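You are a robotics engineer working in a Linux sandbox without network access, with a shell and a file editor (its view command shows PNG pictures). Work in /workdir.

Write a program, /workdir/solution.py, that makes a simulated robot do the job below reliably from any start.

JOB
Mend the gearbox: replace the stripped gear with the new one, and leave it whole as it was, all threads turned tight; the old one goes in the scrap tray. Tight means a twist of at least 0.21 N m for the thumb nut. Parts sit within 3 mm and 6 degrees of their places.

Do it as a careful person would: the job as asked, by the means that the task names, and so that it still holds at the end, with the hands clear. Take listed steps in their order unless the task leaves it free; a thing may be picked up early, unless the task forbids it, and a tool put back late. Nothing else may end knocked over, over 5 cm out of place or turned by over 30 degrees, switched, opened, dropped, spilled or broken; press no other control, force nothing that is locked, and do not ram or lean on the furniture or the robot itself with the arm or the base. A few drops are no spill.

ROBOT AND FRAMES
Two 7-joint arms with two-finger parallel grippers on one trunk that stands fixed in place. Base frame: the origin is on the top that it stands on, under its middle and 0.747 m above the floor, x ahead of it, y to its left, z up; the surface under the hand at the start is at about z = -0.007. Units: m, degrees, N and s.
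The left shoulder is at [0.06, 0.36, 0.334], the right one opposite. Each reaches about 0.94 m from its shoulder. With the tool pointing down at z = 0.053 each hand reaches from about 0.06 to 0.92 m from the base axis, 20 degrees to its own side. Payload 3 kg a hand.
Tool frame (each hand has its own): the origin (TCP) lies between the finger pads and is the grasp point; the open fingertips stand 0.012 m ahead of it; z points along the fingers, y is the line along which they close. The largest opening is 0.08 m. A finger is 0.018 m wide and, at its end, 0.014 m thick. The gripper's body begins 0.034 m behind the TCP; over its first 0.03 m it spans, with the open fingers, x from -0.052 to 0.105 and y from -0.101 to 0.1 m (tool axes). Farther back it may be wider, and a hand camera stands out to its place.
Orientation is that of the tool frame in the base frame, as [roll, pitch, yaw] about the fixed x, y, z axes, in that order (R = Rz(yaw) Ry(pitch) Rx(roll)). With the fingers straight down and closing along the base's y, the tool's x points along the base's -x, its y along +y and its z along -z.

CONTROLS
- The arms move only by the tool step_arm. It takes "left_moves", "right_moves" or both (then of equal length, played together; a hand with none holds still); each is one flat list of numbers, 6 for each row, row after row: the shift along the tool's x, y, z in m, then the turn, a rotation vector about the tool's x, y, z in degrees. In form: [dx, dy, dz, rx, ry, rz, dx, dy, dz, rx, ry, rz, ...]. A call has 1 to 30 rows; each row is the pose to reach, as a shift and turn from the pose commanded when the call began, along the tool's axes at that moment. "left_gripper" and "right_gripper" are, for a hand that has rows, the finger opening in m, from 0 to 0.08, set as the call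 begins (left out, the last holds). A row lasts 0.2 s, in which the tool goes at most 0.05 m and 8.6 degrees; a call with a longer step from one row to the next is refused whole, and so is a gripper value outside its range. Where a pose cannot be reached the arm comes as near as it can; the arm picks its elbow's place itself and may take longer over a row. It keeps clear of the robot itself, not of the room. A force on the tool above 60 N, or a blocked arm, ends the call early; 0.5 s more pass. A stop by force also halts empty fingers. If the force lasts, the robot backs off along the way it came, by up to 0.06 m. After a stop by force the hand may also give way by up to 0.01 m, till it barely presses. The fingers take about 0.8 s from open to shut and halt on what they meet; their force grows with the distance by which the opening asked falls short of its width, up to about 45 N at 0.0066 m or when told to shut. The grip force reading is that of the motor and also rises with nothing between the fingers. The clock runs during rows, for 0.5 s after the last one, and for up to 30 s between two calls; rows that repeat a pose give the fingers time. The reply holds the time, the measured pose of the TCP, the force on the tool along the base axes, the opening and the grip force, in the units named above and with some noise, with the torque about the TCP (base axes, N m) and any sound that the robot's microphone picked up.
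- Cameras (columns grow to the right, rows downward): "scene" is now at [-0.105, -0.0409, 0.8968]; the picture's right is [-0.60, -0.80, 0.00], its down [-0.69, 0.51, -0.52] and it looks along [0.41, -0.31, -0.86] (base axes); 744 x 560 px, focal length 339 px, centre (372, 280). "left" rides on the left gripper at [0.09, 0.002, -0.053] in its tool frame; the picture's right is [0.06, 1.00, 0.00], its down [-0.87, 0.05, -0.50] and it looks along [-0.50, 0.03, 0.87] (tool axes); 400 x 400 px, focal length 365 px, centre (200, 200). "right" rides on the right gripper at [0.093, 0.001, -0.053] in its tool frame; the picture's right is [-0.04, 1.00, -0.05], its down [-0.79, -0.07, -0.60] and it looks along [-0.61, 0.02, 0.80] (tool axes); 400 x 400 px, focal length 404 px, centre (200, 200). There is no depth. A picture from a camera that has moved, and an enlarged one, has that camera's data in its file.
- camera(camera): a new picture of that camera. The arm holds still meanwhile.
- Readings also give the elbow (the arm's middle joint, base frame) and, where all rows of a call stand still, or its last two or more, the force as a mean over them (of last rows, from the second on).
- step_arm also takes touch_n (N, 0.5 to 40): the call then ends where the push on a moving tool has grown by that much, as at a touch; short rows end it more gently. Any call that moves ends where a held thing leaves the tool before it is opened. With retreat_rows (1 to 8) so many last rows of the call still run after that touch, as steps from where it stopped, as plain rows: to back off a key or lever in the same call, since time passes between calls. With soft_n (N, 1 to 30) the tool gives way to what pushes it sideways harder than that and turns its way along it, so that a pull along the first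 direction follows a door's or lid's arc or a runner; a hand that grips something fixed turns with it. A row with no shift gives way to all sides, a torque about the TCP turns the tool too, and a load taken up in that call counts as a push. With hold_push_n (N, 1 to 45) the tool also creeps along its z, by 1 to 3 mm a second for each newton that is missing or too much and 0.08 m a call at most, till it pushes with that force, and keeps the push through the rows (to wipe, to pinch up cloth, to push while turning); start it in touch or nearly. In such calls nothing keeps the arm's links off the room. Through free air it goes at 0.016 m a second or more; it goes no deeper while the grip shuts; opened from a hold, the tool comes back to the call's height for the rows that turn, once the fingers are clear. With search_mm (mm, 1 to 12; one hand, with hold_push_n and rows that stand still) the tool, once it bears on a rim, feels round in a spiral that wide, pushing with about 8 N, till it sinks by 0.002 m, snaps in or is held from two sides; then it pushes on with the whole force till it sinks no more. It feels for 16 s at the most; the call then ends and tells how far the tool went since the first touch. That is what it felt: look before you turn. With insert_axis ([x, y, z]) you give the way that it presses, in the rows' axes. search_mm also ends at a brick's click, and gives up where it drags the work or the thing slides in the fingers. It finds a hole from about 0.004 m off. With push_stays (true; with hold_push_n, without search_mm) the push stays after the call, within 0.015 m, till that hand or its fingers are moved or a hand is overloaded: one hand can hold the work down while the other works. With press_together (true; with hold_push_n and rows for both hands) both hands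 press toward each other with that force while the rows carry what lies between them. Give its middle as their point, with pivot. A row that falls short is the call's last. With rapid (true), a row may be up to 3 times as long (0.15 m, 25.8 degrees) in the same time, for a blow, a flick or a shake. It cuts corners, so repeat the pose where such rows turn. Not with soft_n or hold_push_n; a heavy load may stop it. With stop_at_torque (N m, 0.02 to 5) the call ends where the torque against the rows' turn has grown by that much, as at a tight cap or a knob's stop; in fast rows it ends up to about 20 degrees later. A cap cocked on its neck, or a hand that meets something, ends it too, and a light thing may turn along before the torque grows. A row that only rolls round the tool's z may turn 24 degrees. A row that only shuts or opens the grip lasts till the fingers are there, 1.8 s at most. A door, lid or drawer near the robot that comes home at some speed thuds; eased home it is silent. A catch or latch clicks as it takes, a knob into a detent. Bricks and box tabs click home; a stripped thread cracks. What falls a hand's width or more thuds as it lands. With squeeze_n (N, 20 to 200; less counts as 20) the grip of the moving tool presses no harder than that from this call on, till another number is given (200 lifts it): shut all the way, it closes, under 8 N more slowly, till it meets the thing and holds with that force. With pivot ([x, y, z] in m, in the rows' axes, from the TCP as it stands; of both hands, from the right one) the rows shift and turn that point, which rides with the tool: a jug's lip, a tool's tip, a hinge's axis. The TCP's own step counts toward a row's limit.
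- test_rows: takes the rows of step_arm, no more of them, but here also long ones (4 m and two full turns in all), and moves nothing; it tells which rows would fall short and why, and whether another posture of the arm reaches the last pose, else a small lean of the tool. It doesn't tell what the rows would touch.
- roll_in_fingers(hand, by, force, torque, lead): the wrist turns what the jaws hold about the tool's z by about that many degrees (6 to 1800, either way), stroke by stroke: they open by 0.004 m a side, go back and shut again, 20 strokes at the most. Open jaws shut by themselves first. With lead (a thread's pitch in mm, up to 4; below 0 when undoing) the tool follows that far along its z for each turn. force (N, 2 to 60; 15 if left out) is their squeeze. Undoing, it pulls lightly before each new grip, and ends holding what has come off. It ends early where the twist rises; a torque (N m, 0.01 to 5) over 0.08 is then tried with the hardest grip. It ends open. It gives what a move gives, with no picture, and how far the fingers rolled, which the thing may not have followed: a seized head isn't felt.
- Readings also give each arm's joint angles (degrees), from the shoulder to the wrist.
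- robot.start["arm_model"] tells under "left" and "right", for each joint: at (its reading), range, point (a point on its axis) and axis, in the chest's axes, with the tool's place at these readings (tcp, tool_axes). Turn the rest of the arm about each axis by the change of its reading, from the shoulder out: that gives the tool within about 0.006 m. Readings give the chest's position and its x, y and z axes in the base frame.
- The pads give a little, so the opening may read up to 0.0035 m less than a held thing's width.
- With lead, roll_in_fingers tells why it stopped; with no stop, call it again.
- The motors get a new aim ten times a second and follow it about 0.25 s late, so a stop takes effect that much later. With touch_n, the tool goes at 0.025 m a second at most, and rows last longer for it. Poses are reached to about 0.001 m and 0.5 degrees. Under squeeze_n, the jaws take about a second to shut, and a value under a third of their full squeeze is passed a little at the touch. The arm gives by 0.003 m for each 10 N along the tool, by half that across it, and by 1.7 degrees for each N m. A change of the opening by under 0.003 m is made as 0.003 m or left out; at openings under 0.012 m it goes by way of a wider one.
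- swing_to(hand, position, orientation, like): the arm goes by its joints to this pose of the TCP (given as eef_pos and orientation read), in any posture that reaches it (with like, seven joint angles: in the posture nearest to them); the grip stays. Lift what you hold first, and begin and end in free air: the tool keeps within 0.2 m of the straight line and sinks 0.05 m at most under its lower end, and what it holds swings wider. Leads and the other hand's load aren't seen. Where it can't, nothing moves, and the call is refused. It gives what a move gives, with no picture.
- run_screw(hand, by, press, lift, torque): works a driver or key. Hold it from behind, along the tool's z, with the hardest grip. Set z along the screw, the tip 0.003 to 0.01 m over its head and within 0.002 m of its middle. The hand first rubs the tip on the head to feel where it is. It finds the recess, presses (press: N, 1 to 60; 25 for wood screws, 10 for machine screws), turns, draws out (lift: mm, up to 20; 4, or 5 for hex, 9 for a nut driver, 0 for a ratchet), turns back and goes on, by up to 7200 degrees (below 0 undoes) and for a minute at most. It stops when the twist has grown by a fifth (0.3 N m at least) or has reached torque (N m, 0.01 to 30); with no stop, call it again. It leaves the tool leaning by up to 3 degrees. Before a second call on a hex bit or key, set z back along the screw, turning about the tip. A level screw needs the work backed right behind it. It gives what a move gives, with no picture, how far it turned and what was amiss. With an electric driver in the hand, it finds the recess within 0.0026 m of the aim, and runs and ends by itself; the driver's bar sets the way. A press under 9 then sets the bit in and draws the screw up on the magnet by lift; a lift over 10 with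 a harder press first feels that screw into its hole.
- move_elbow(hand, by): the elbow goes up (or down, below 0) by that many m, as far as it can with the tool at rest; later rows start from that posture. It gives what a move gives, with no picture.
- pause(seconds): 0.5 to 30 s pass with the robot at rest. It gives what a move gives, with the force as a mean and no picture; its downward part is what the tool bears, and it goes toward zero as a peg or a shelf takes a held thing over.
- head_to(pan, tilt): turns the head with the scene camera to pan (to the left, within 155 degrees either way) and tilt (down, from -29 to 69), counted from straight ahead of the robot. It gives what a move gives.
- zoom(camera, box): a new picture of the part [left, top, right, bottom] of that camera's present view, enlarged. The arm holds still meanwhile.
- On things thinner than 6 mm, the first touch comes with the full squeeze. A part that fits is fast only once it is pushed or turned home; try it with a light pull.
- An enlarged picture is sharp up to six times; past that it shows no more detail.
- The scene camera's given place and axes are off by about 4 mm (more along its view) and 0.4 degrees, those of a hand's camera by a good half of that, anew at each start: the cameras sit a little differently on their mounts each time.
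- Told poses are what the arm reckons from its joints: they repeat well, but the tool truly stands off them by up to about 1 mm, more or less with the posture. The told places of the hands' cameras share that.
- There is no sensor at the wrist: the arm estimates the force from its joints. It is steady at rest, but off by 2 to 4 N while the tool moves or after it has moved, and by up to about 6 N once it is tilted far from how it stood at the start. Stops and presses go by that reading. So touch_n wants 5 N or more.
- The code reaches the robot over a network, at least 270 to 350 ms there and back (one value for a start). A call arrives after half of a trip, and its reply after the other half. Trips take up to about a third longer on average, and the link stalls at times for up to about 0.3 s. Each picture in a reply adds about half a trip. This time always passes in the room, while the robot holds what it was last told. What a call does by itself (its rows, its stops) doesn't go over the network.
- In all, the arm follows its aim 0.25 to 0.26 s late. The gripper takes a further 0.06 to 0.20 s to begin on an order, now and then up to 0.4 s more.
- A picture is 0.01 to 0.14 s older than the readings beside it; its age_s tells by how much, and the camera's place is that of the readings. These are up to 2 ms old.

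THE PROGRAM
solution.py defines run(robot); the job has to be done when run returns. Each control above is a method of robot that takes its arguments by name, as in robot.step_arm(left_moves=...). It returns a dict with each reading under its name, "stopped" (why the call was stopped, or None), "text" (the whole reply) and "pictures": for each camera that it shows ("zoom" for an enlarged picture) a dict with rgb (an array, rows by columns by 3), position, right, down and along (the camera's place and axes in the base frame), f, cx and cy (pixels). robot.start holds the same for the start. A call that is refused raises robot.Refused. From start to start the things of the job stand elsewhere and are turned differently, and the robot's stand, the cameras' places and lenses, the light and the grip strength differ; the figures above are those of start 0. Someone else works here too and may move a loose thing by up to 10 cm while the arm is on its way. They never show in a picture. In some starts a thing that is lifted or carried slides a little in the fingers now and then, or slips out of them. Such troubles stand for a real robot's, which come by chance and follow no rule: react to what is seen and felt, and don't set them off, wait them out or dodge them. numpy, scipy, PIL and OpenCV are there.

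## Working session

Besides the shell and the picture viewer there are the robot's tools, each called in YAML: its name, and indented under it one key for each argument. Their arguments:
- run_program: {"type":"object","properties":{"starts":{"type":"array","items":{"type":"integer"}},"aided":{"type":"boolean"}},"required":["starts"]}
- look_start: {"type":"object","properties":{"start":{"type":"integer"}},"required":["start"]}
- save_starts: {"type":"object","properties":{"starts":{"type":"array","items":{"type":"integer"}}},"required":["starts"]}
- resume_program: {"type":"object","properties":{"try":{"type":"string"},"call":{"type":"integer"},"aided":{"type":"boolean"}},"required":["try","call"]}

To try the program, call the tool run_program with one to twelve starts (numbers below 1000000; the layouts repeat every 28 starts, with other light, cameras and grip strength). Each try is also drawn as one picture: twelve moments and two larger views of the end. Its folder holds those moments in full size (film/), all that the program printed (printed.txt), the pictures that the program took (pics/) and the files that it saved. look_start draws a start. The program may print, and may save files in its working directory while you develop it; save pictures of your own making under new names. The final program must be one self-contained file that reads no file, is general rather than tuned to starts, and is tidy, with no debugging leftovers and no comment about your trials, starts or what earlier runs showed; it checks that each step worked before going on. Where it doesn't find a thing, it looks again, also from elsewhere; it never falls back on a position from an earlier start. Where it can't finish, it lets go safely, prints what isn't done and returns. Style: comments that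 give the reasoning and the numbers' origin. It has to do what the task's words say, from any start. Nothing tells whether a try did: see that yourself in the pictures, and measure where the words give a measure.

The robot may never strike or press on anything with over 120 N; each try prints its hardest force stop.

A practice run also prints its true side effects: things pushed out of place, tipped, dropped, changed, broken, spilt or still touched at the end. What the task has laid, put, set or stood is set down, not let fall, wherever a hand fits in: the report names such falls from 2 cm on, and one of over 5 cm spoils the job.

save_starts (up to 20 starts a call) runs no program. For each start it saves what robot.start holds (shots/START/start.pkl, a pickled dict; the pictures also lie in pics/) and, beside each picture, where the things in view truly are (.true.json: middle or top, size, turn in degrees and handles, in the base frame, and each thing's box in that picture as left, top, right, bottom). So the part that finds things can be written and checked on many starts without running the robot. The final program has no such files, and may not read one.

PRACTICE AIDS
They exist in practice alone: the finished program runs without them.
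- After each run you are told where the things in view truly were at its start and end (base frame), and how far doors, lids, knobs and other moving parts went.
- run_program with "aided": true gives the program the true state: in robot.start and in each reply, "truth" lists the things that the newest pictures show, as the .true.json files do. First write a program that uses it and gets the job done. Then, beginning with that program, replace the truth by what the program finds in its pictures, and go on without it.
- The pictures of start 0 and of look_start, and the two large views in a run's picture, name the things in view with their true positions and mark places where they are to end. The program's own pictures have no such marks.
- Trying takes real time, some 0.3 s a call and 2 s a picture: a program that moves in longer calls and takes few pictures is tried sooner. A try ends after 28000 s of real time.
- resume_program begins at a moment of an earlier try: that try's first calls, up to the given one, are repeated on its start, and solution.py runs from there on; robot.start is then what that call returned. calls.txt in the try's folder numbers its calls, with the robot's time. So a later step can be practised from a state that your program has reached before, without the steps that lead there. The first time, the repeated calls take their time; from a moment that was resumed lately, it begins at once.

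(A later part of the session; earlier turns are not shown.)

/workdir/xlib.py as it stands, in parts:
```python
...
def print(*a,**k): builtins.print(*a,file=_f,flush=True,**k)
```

```bash
cd /workdir && ls && cat hdr.py src/motion.py && nproc && free -g
```

```text
e1.py
e2.py
e3.py
e4.py
e5.py
e6.py
fake.py
hdr.py
mont.py
pics
runs
shots
solution.py
src
start0
summ.py
t1.py
t2.py
tail.py
v
xlib.py
import cv2
import numpy as np
from scipy import ndimage
from scipy.spatial.transform import Rotation
# ---------------------------------------------------------------- the arms

UP = np.array([0.0, 0.0, 1.0])


class Trouble(Exception):
    """A step could not be done."""


def wrap(angle, period=360.0):
    return (angle + period / 2) % period - period / 2


def unit(angle):
    return np.array([np.cos(np.radians(angle)), np.sin(np.radians(angle))])


def bearing(v):
    return np.degrees(np.arctan2(v[1], v[0]))


def turn(axis, angle):
    return Rotation.from_euler(axis, angle, degrees=True).as_matrix()


def at(xy, z):
    return np.array([xy[0], xy[1], z])


class Arm:
    """One arm, worked like a crane: all links stay in the upright plane through its
    shoulder. A stance is then (place of the TCP, roll, lean): roll is the last joint's
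    angle, anticlockwise from above and 0 with the camera toward the shoulder; lean tips
    the fingers away from the shoulder."""

    def __init__(self, robot, side, readings):
        self.robot, self.side, self.readings = robot, side, readings
        model = robot.start["arm_model"][side]
        joints = np.array(model["point"])
        self.shoulder = joints[0] + robot.start["chest position"]
        self.upper = np.linalg.norm(joints[3] - joints[1])
        self.fore = np.linalg.norm(joints[4] - joints[3])
        wrist = np.array(model["tcp"]) - joints[5]
        self.hand_length = abs(wrist @ model["axis"][6])
        self.wrist_offset = np.sqrt(wrist @ wrist - self.hand_length ** 2)
        sense = -np.sign(np.dot(model["axis"][6], model["tool_axes"][2]))
        low, high = sorted(sense * np.array(model["range"][6]))
        self.rolls = (low + 20, high - 20)  # the arm's own choice of elbow uses up some
        self.aim_p, self.aim_R = self.p, self.R

    def reading(self, name):
        return np.array(self.readings[f"{self.side}_{name}"])

    @property
    def p(self):
        return self.reading("eef_pos")

    @property
    def R(self):
        return turn("xyz", self.reading("orientation"))

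    @property
    def opening(self):
        return float(self.reading("opening"))

    def azimuth(self, p):
        return bearing(p[:2] - self.shoulder[:2])

    def radius(self, p):
        return np.linalg.norm(p[:2] - self.shoulder[:2])

    def axes(self, p, roll, lean=0.0):
        return turn("z", self.azimuth(p)) @ turn("YZY", [-lean, roll, 180])

    def roll_for(self, p, heading):
        """The roll that points the tool's x along this heading."""
        middle = np.mean(self.rolls)
        return middle + wrap(heading - 180 - self.azimuth(p) - middle)

    def heading(self, p, roll):
        return wrap(self.azimuth(p) + 180 + roll)

    def stance(self):
        R = turn("z", -self.azimuth(self.aim_p)) @ self.aim_R
        lean = np.degrees(np.arctan2(R[0, 2], -R[2, 2]))
        x = turn("y", lean) @ R[:, 0]
        return self.aim_p.copy(), self.roll_for(self.aim_p, bearing(x) + self.azimuth(self.aim_p)), lean

    def play(self, poses, grip=None, **options):
        """Runs through these base-frame poses, a row each; tells why it stopped, if it did."""
        while poses:
            rows = []
            for p, R in poses[:30]:
                spin = Rotation.from_matrix(self.aim_R.T @ R).as_rotvec(degrees=True)
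                if rows and np.linalg.norm(spin - rows[-1][3:]) > 90:
                    break  # rotation vectors jump at half a turn
                rows.append(np.r_[self.aim_R.T @ (p - self.aim_p), spin])
            order = {f"{self.side}_moves": np.round(np.ravel(rows), 6).tolist()}
            if grip is not None:
                order[f"{self.side}_gripper"] = float(min(grip, 0.08))
            reply = self.robot.step_arm(**order, **options)
            self.readings.update(reply)
            if reply["stopped"] or "hold_push_n" in options or "soft_n" in options:
                self.aim_p, self.aim_R = self.p, self.R
                if reply["stopped"]:
                    return reply["stopped"]
            else:
                self.aim_p, self.aim_R = poses[len(rows) - 1]
            poses, grip = poses[len(rows):], None
        return None

    def resync(self, share=0.5):
        """Rows count from the commanded pose, which isn't told. In free air the measured
        pose scatters about it, so my reckoning of it is drawn part way there."""
        self.aim_p = self.aim_p + share * (self.p - self.aim_p)
        off = Rotation.from_matrix(self.aim_R.T @ self.R).as_rotvec()
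        self.aim_R = self.aim_R @ Rotation.from_rotvec(share * off).as_matrix()

    def line(self, p, R=None, step=0.03, grip=None, **options):
        """A straight move at `step` metres a row."""
        R = self.aim_R if R is None else R
        spin = Rotation.from_matrix(self.aim_R.T @ R).as_rotvec()
        n = int(max(np.linalg.norm(p - self.aim_p) / step, np.degrees(np.linalg.norm(spin)) / 8)) + 1
        return self.play([(self.aim_p + (p - self.aim_p) * s, self.aim_R @ Rotation.from_rotvec(spin * s).as_matrix())
                          for s in np.arange(1, n + 1) / n], grip, **options)

    def jaws(self, opening, **options):
        self.play([(self.aim_p, self.aim_R)], opening, **options)

    def spin(self, angle, step=22.5, grip=None, z=None, **options):
        """Works the jaws, then goes to height z, then rolls anticlockwise by angle."""
        poses = [] if grip is None else [(self.aim_p, self.aim_R)]
        p = self.aim_p
        if z is not None:
            p = at(p, z)
            poses.append((p, self.aim_R))
        angle = np.clip(angle, -179.99, 179.99) if abs(abs(angle) - 180) < 0.01 else angle
        n = int(np.ceil(abs(angle) / step))
        poses += [(p, self.aim_R @ turn("z", -angle * i / n)) for i in range(1, n + 1)]
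        return self.play(poses, grip, **options)

    def arc(self, start, end, step=0.04):
        """Stances from one to another, swinging round the shoulder."""
        a, b = [np.array([self.azimuth(p), self.radius(p), p[2], roll, lean]) for p, roll, lean in (start, end)]
        d = b - a
        way = np.linalg.norm([np.radians(d[0]) * max(a[1], b[1]), d[1], d[2]])
        spin = abs(d[0] + d[3]) if max(abs(a[4]), abs(b[4])) < 1 else abs(d[0]) + abs(d[3])
        n = int(max(way / step, np.hypot(spin, d[4]) / 7.5, abs(d[3]) / 15)) + 1
        stances = []
        for azimuth, radius, z, roll, lean in a + np.outer(np.arange(1, n + 1) / n, d):
            stances.append((at(self.shoulder[:2] + radius * unit(azimuth), z), roll, lean))
        return stances

    def follow(self, stances, grip=None):
        stopped = self.play([(p, self.axes(p, roll, lean)) for p, roll, lean in stances], grip)
        short = np.linalg.norm(self.p - stances[-1][0]) > 0.005
        self.resync(1.0 if short else 0.5)
        if stopped or short:
            raise Trouble(f"the {self.side} arm did not get to its place ({stopped})")
2
               total        used        free      shared  buff/cache   available
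Mem:               3           0           3           0           0           3
Swap:              0           0           0
```

```bash
cd /workdir && cat src/dev.py tail.py fake.py e5.py mont.py
```

```text
import builtins, pickle, time as _time
_f = open('log.txt', 'w')
_shots = open('shots.pkl', 'wb')
_state = {'n': 0, 'truth': [], 't': 0}
def _fmt(x):
    if isinstance(x, (float, np.floating)): return '%.4f' % x if abs(x) < 2 else '%.1f' % x
    if isinstance(x, (np.ndarray, list, tuple)) and np.ndim(np.array(x, dtype=object)) > 0: return '[' + ','.join(_fmt(v) for v in x) + ']'
    return str(x)
def log(*a): builtins.print(_state['n'], 't%.0f' % _state['t'], *[_fmt(x) for x in a], file=_f, flush=True)
def T(name, near=None):
    c = [t for t in _state['truth'] if name in t['name'] and 'centre' in t]
    if not c: return None
    return c[0] if near is None else min(c, key=lambda t: np.linalg.norm(np.array(t['centre'][:len(near)]) - near))
def TS(name, near=None):
    t = T(name, near)
    return 'T(none)' if t is None else ('T(%s %s y%s t%s)' % (name, t['centre'], t.get('yaw'), t.get('tilt'))).replace(', ', ',')
class Spy:
    def __init__(s, r):
        s._r = r; s.start = r.start; s.Refused = r.Refused; s._last = dict(r.start); _state['truth'] = r.start.get('truth', [])
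        s._c = open('trace.txt', 'w')
    def __getattr__(s, name):
        def call(**k):
            try:
                r = getattr(s._r, name)(**k)
            except s.Refused as e:
                log('REFUSED', name, str(e)[:200]); raise
            _state['n'] += 1; _state['t'] = r.get('t', _state['t'])
            if 'truth' in r:
                names = {t['name'] for t in r['truth']}
                _state['truth'] = r['truth'] + [t for t in _state['truth'] if t['name'] not in names]
            s._last.update(r)
            h = 'left' if 'left_moves' in k else 'right'
            brief = {a: (b if 'moves' not in a else (len(b) // 6, [round(x, 4) for x in b[-6:]])) for a, b in k.items()}
            extra = [l for l in r['text'].split('\n') if not l.startswith(('t:', 'left', 'right', 'chest', 'head', 'taken'))]
            builtins.print(_state['n'], _state['t'], name, str(brief).replace(' ', ''), *[str(r.get(h + x, '')).replace(' ', '') for x in ('_eef_pos', '_orientation', '_ft_force', '_ft_torque', '_opening', '_grasp_force', '_joint angles')], extra, file=s._c, flush=True)
            for c, p in r.get('pictures', {}).items():
                cam = k.get('camera', c)
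                pickle.dump(dict(n=_state['n'], tag=_state.get('tag'), cam=cam, pic=p, truth=_state['truth'], p=s._last.get(cam + '_eef_pos'), o=s._last.get(cam + '_orientation'), opening=s._last.get(cam + '_opening'), readings={a: b for a, b in s._last.items() if a.startswith(('left_', 'right_'))}), _shots); _shots.flush()
            return r
        return call
_run0=run
def run(robot):
    import traceback
    try: _run0(robot)
    except Exception:
        log(traceback.format_exc()); builtins.print('CRASH')
import pickle,json,numpy as np,sys,runpy,os
from scipy.spatial.transform import Rotation as Rot
class Fake:
    class Refused(Exception): pass
    def __init__(s,n):
        s.start=pickle.load(open(f'/workdir/shots/{n}/start.pkl','rb'))
        s.start['truth']=json.load(open(f'/workdir/shots/{n}/pics/000_scene.true.json'))['things']
        s.d=dict(s.start); s.d['pictures']={}; s.n=0
    def step_arm(s,**k):
        for h in('left','right'):
            if h+'_moves' in k:
                rows=np.reshape(k[h+'_moves'],(-1,6)); assert len(rows)<=30
                pr=np.zeros(6)
                for r in rows:
                    d=np.linalg.norm(r[:3]-pr[:3]); rv=(Rot.from_rotvec(pr[3:],degrees=True).inv()*Rot.from_rotvec(r[3:],degrees=True)).as_rotvec(degrees=True)
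                    assert d<=0.05,d
                    assert np.linalg.norm(rv)<=(24 if d<1e-5 and np.linalg.norm(rv[:2])<1e-3 else 8.6),(rv,d)
                    pr=r
                R=Rot.from_euler('xyz',s.d[h+'_orientation'],degrees=True)
                s.d[h+'_eef_pos']=list(s.d[h+'_eef_pos']+R.apply(pr[:3])); s.d[h+'_orientation']=list((R*Rot.from_rotvec(pr[3:],degrees=True)).as_euler('xyz',degrees=True))
                s.d['t']+=0.2*len(rows)+0.9
                if h+'_gripper' in k: s.d[h+'_opening']=k[h+'_gripper']
        return dict(s.d)
    def __getattr__(s,n): return lambda **k: dict(s.d)
if __name__=='__main__':
    os.makedirs('/tmp/fk',exist_ok=True); os.chdir('/tmp/fk')
    for n in sys.argv[1:]:
        f=Fake(int(n)); runpy.run_path('/workdir/solution.py')['run'](f); print(n,'ok',f.d['t'])
def run(robot):
    robot=Spy(robot); rd=dict(robot.start)
    A=Arm(robot,'right',rd); L=Arm(robot,'left',rd)
    log(A.rolls,L.rolls,A.upper,A.fore,A.hand_length,A.wrist_offset)
    def travel(a,p,roll,lean=0,over=0,grip=None):
        s=a.stance(); z=max(over,s[0][2],p[2])
        w=[s,(at(s[0],z),s[1],s[2]),(at(p,z),roll,lean),(p,roll,lean)]
        a.follow([x for i in range(3) for x in a.arc(w[i],w[i+1])],grip)
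    def pic(tag,cam='right'): _state['tag']=tag; robot.camera(camera=cam)
    travel(L,at(L.shoulder[:2]+0.42*unit(50),0.45),0); travel(A,at(A.shoulder[:2]+0.42*unit(-10),0.45),0)
    robot.head_to(pan=0,tilt=62); pic('survey','scene')
    travel(A,at(A.shoulder[:2]+0.5*unit(-40),0.45),0,-33); pic('survey')
    H=T('housing'); k=H['size'][0]/0.19; z0=H['foot_top_z'][0]
    N=[t for t in _state['truth'] if t['name']=='thumb nut']
    u=unit(H['yaw']); N.sort(key=lambda t:np.dot(t['centre'][:2],u))
    S=[np.array(t['centre'][:2]) for t in N]; yaw=bearing(S[1]-S[0]); u=unit(yaw); c=(S[0]+S[1]+H['centre'][:2])/3
    log('k',k,'z0',z0,yaw)
    def views(tag,rolls,h=0.15):
        for roll in rolls:
            hd=A.heading(c,roll); p=at(c+0.04*unit(hd),z0+0.07+h)
            travel(A,p,roll); pic(tag)
    views('cal',[-90,0,90,180])
    D=0.03*k
    spots=[np.array([0.30,-0.06]),np.array([0.40,-0.06]),np.array([0.35,-0.14])] if c[1]<0 else [np.array([0.42,-0.30]),np.array([0.50,-0.30]),np.array([0.45,-0.42])]
    def pull_log(tag,name,near=None): log(tag,A.p,'F',A.reading('ft_force'),'Mz',A.reading('ft_torque')[2],'o',A.opening,float(A.reading('grasp_force')),TS(name,near),TS('housing'))
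    def setdown(xy,z,heading,opening,name):
        p=at(xy,z+0.012); travel(A,p,A.roll_for(p,heading),over=z0+0.135)
        s=A.line(at(xy,z-0.004),step=0.002,touch_n=5); log('set',bool(s),A.p[2]-z)
        A.jaws(opening); A.line(at(xy,z+0.07)); A.resync(); pic('placed '+name); pull_log('placed',name,xy)
    heads=[]
    for i in (0,1):
        zb=N[i]['foot_top_z'][0]; zt=z0+0.08*k; zoff=zt+0.0095*k
        p=at(S[i],zb+0.0165)
        r0=A.roll_for(p,yaw+22.5); r0=-50+wrap(r0+50,45)
        travel(A,p+0.06*UP,r0,over=z0+0.135,grip=D+0.014); pic('nut'); A.line(p,step=0.015); A.resync()
        n=int(np.ceil((zoff-zb)/(0.000625*k)))+2; ws=[]
        for j in range(n):
            z=min(zb+(j+0.8)*0.000625*k,zoff)+0.0165
            if j==0: A.spin(30,6,0,z-0.003,squeeze_n=200); ws.append(A.opening); pull_log('break','nut',S[i]); A.spin(150,z=z)
            else: A.spin(180,grip=0,z=z); ws.append(A.opening)
            if j>n-6: log(j,TS('nut',S[i]))
            if j==n-1: break
            extra=0
            if j<2: extra=15
            if j==2: extra=wrap(np.degrees(np.angle(np.sum(np.array(ws)*np.exp(1j*np.radians([0,120,240])))))/8+22.5-15,45)-15
            A.spin(-180+extra,grip=D+0.008)
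        log('widths',ws)
        pic('held nut'); A.line(A.aim_p+0.006*UP,step=0.002); pull_log('lift','nut',S[i]); A.line(A.aim_p+0.02*UP); A.resync(); pic('held nut')
        setdown(spots[i],z0+0.0165,180,D+0.014,'nut')
    views('nonuts',[0,90])
    # bridge
    zb=z0+0.068*k; p=at(c,zb+0.0135); hb=min([yaw,yaw+180],key=lambda h:abs(A.roll_for(p,h)-45))
    travel(A,p+0.05*UP,A.roll_for(p,hb),grip=0.045); A.line(p,step=0.015); A.resync(); A.jaws(0); pull_log('bridge grip','bridge'); pic('held bridge'); pb,Rb=A.p,A.R
    for j in range(5): A.line(A.aim_p+0.006*UP,step=0.002); pull_log('up','bridge')
    A.line(A.aim_p+0.02*UP); pic('held bridge')
    setdown(spots[2],z0+0.0135,180,0.04,'bridge')
    views('open',[0,90,180],0.11)
    # old gear
    g=c+0.0215*k*u; zg=z0+0.0458*k; hg=0.0095*k+0.012; p=at(g,zg+hg)
    travel(A,p+0.06*UP,A.roll_for(p,hb),grip=0.036); pic('old gear'); A.line(p,step=0.015); A.resync(); pull_log('at gear','stripped'); A.jaws(0); pull_log('gear grip','stripped'); pic('held old')
    for j in range(5): A.line(A.aim_p+0.007*UP,step=0.002); pull_log('up','stripped'); log(TS('step'))
    A.line(at(g,z0+0.135)); pic('held old')
    tr=T('scrap'); setdown(tr['centre'][:2],z0+0.004+hg,A.heading(np.array(tr['centre']),45),0.034,'stripped')
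    views('nogear',[0,90,180],0.11)
    ng=np.array(T('new gear')['centre'][:2]); p=at(ng,z0+hg)
    travel(A,p+0.06*UP,45,over=z0+0.135,grip=0.036); pic('new gear'); ng=np.array(T('new gear')['centre'][:2]); p=at(ng,z0+hg); A.line(p+0.05*UP)
    A.line(p,step=0.015); A.resync(); A.jaws(0); pull_log('new grip','new gear'); pic('held new')
    p=at(g,z0+0.08*k+hg+0.003); travel(A,p,A.roll_for(p,hb),over=z0+0.135); pic('held new')
    def insert(xy,z,name):
        for j in range(4):
            s=A.line(at(A.aim_p,z-0.003),step=0.002,touch_n=6); pull_log('ins %s %.1f'%(bool(s),1000*(A.p[2]-z)),name,xy)
            if A.p[2]-z<0.0018: break
            if name=='new gear' and A.p[2]-z<0.013:
                p,R=A.aim_p-0.002*UP,A.aim_R
                A.play([(p,R@turn('z',a)) for a in (0,3,6,9,6,3,0,-3,-6,-9,-6,-3,0)]); pull_log('wiggle',name); log(TS('step'))
            else:
                A.play([(A.aim_p,A.aim_R)]*2,hold_push_n=8,search_mm=4); pull_log('search',name,xy); log(rd['text'].split('\n')[-1])
    insert(g,zg+hg,'new gear'); A.jaws(0.034); A.line(A.aim_p+0.07*UP); A.resync(); log(TS('new gear'),TS('step'))
    views('newin',[0],0.11)
    # bridge back
    B=T('bridge'); p=at(B['centre'],z0+0.0135); hd=180+wrap(B['yaw']-180,180)
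    travel(A,p+0.13*UP,A.roll_for(p,hd),grip=0.045); pic('bridge'); B=T('bridge'); p=at(B['centre'],z0+0.0135); hd=180+wrap(B['yaw']-180,180); travel(A,p+0.05*UP,A.roll_for(p,hd))
    A.line(p,step=0.015); A.resync(); A.jaws(0); pull_log('bridge grip','bridge')
    p=at(c,z0+0.094*k+0.0135+0.004); travel(A,p,A.roll_for(p,hb),over=z0+0.135); pic('held bridge')
    insert(c,zb+0.0135,'bridge'); A.jaws(0.04); A.line(A.aim_p+0.05*UP); A.resync(); log(TS('bridge'))
    for i in (0,1):
        p=at(spots[i],z0+0.0165); travel(A,p+0.06*UP,A.roll_for(p,180),over=z0+0.135,grip=D+0.014); pic('loose nut')
        p=at(T('nut',spots[i])['centre'],z0+0.0165); A.line(p+0.05*UP); A.line(p,step=0.015); A.resync(); A.jaws(0); pull_log('nut grip','nut',p)
        p=at(S[i],zoff+0.0165); travel(A,p+0.009*UP,135,over=z0+0.135); pic('held nut')
        insert(S[i],p[2],'nut')
        z=A.p[2]
        for j in range(13):
            A.spin(-180,grip=0,z=z-0.001-(j+0.5)*0.000625*k); 
            if j in(0,1,2,12): pull_log('on','nut',S[i])
            A.spin(180,grip=D+0.008,z=z-(j+1)*0.000625*k)
        zs=zt+0.0165; R0=A.aim_R; tot=13*180
        for j in range(12):
            r1=A.stance()[1]
            s=A.spin(-45-r1,6,0,zs-0.0035,stop_at_torque=0.3); tot+=r1-A.stance()[1]; pull_log('slow %s %d'%(bool(s),tot),'nut',S[i])
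            if s:
                for q in range(4):
                    m=A.reading('ft_torque')[2]; A.jaws(D+0.008); log('twist',m-A.reading('ft_torque')[2],TS('nut',S[i]),TS('housing'))
                    A.spin(0,z=zs); A.spin(-4,2,0,zs-0.0035); pull_log('more','nut',S[i])
                m=A.reading('ft_torque')[2]; A.jaws(D+0.008); tw=m-A.reading('ft_torque')[2]; log('twist',tw)
                if tw>0.2: break
            A.spin(45*round((135-A.stance()[1])/45),grip=D+0.008,z=zs)
        A.line(A.aim_p+0.05*UP); A.resync()
    views('end',[0])
import sys,cv2,numpy as np
def mont(files,out,cols,w=None):
    ims=[cv2.imread(f) if isinstance(f,str) else f for f in files]
    if w: ims=[cv2.resize(i,(w,int(i.shape[0]*w/i.shape[1])),interpolation=cv2.INTER_AREA if w<i.shape[1] else cv2.INTER_CUBIC) for i in ims]
    H=max(i.shape[0] for i in ims);W=max(i.shape[1] for i in ims)
    rows=(len(ims)+cols-1)//cols
    M=np.zeros((rows*H,cols*W,3),np.uint8)
    for k,i in enumerate(ims):
        i=i.copy()
        if isinstance(files[k],str): cv2.putText(i,'/'.join(files[k].split('/')[-3:]).replace('pics/','').replace('.png',''),(3,14),0,0.45,(0,255,255),1)
        M[k//cols*H:k//cols*H+i.shape[0],k%cols*W:k%cols*W+i.shape[1]]=i
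    cv2.imwrite(out,M)
if __name__=='__main__':
    mont(sys.argv[4:],sys.argv[1],int(sys.argv[2]),int(sys.argv[3]))
```

View /workdir/start0/pics/000_scene.png

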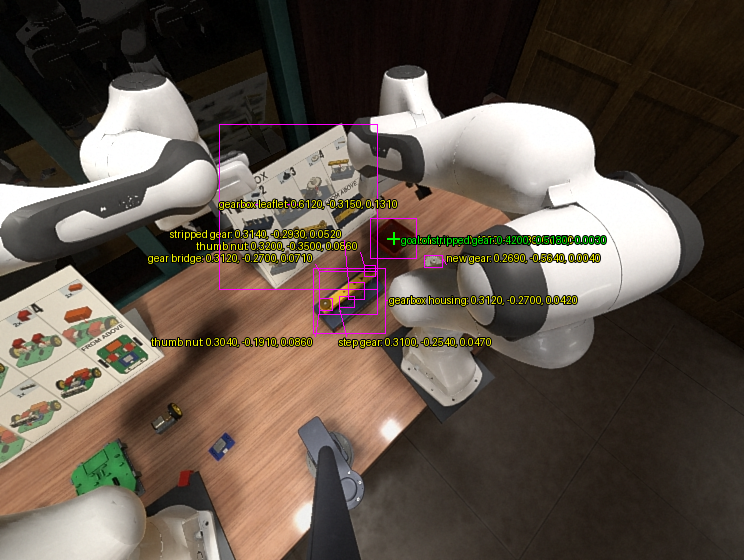

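```bash
cd /workdir && ls v runs runs/011_start5 runs/011_start5/pics && cat summ.py && python3 -c "
import json
d=json.load(open('shots/5/pics/000_scene.true.json'))
for t in d['things']: print(t)
print([k for k in d])
"
```

```text
runs:
003_start1
004_start1
005_start11
006_start11
007_start11
008_start11
008_start19
008_start26
010_start11
010_start16
010_start24
010_start39
010_start5
010_start9
011_start11
011_start16
011_start24
011_start5
011_start9
012_start24

runs/011_start5:
calls.txt
film
film.png
log.txt
pics
printed.txt
shots.pkl
solution.py
trace.txt

runs/011_start5/pics:
000_left.json
000_left.png
000_right.json
000_right.png
000_scene.json
000_scene.png
007_scene.json
007_scene.png
009_right.json
009_right.png
012_right.json
012_right.png
014_right.json
014_right.png
017_right.json
017_right.png
019_right.json
019_right.png
023_right.json
023_right.png
075_right.json
075_right.png
079_right.json
079_right.png
085_right.json
085_right.png
087_right.json
087_right.png
126_right.json
126_right.png
129_right.json
129_right.png
134_right.json
134_right.png
137_right.json
137_right.png
139_right.json
139_right.png
144_right.json
144_right.png
151_right.json
151_right.png
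157_right.json
157_right.png
159_right.json
159_right.png
161_right.json
161_right.png
163_right.json
163_right.png
166_right.json
166_right.png
169_right.json
169_right.png
176_right.json
176_right.png
182_right.json
182_right.png
184_right.json
184_right.png
186_right.json
186_right.png
189_right.json
189_right.png
192_right.json
192_right.png
196_right.json
196_right.png
198_right.json
198_right.png
204_right.json
204_right.png
206_right.json
206_right.png
211_right.json
211_right.png
217_right.json
217_right.png
223_right.json
223_right.png
271_right.json
271_right.png
276_right.json
276_right.png
413_right.json
413_right.png

v:
a.png
b.png
c.png
import json,pickle,sys
for s in range(5,28):
    d=pickle.load(open(f'shots/{s}/start.pkl','rb'))
    print('---',s,'L',d['left_eef_pos'],d['left_orientation'],'R',d['right_eef_pos'],d['right_orientation'],d['head pan, tilt'],d['chest position'], d['pictures']['scene']['position'],d['pictures']['scene']['f'])
    seen={}
    for c in ['scene','left','right']:
        for t in json.load(open(f'shots/{s}/pics/000_{c}.true.json'))['things']:
            if 'centre' in t: seen[(t['name'],tuple(t['centre']))]=t
    for k,t in sorted(seen.items()): print('   ',t['name'],t['centre'],t.get('size'),t.get('yaw'),t.get('tilt'),t.get('foot_top_z'))
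{'name': 'gearbox housing', 'centre': [0.377, -0.363, 0.041], 'size': [0.196, 0.093, 0.097], 'yaw': -94.0, 'tilt': 0, 'foot_top_z': [-0.007, 0.09], 'box': [295, 298, 364, 358]}
{'name': 'step gear', 'centre': [0.378, -0.348, 0.047], 'size': [0.049, 0.049, 0.031], 'yaw': -94.0, 'tilt': 0, 'foot_top_z': [0.031, 0.062], 'box': [320, 323, 334, 334]}
{'name': 'gear bridge', 'centre': [0.377, -0.363, 0.07], 'size': [0.186, 0.027, 0.012], 'yaw': -94.0, 'tilt': 0, 'foot_top_z': [0.064, 0.077], 'box': [300, 300, 356, 339]}
{'name': 'thumb nut', 'centre': [0.383, -0.285, 0.085], 'size': [0.031, 0.031, 0.017], 'yaw': -94.0, 'tilt': 0, 'foot_top_z': [0.076, 0.093], 'box': [300, 323, 311, 335]}
{'name': 'thumb nut', 'centre': [0.371, -0.442, 0.086], 'size': [0.031, 0.031, 0.017], 'yaw': -86.0, 'tilt': 0, 'foot_top_z': [0.078, 0.094], 'box': [344, 294, 354, 304]}
{'name': 'stripped gear', 'centre': [0.375, -0.385, 0.052], 'size': [0.057, 0.057, 0.022], 'yaw': -94.0, 'tilt': 0, 'foot_top_z': [0.041, 0.063], 'box': [329, 313, 344, 326]}
{'name': 'scrap tray', 'top': [0.423, -0.655, -0.003], 'size': [0.103, 0.103], 'yaw': 161.0}
{'name': 'scrap tray', 'centre': [0.423, -0.655, 0.007], 'size': [0.114, 0.114, 0.028], 'yaw': 161.0, 'tilt': 0, 'foot_top_z': [-0.007, 0.021], 'box': [364, 258, 381, 288]}
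{'name': 'motor pinion', 'centre': [0.38, -0.314, 0.035], 'moves': 'turns', 'axis': [0.0, 0.0, 1.0], 'pivot': [0.38, -0.314, 0.031], 'now': 0.0, 'shut_open': [0.0, 360.0], 'box': [313, 329, 321, 337]}
{'name': 'gearbox leaflet', 'centre': [0.647, -0.418, 0.133], 'size': [0.445, 0.204, 0.281], 'yaw': -84.0, 'tilt': 0, 'foot_top_z': [-0.007, 0.274], 'box': [197, 172, 355, 332]}
{'name': 'wheel motor', 'centre': [0.304, 0.222, 0.018], 'size': [0.057, 0.043, 0.043], 'yaw': -85.0, 'tilt': 0, 'foot_top_z': [-0.003, 0.04], 'box': [134, 490, 169, 524]}
['time_s', 'things']
```

```bash
cd /workdir && python3 mont.py v/a.png 5 380 $(ls runs/011_start5/pics/*_right.png | head -20) && python3 mont.py v/b.png 5 380 $(ls runs/011_start5/pics/*_right.png | tail -n +21)
```

```text
(no output)
```

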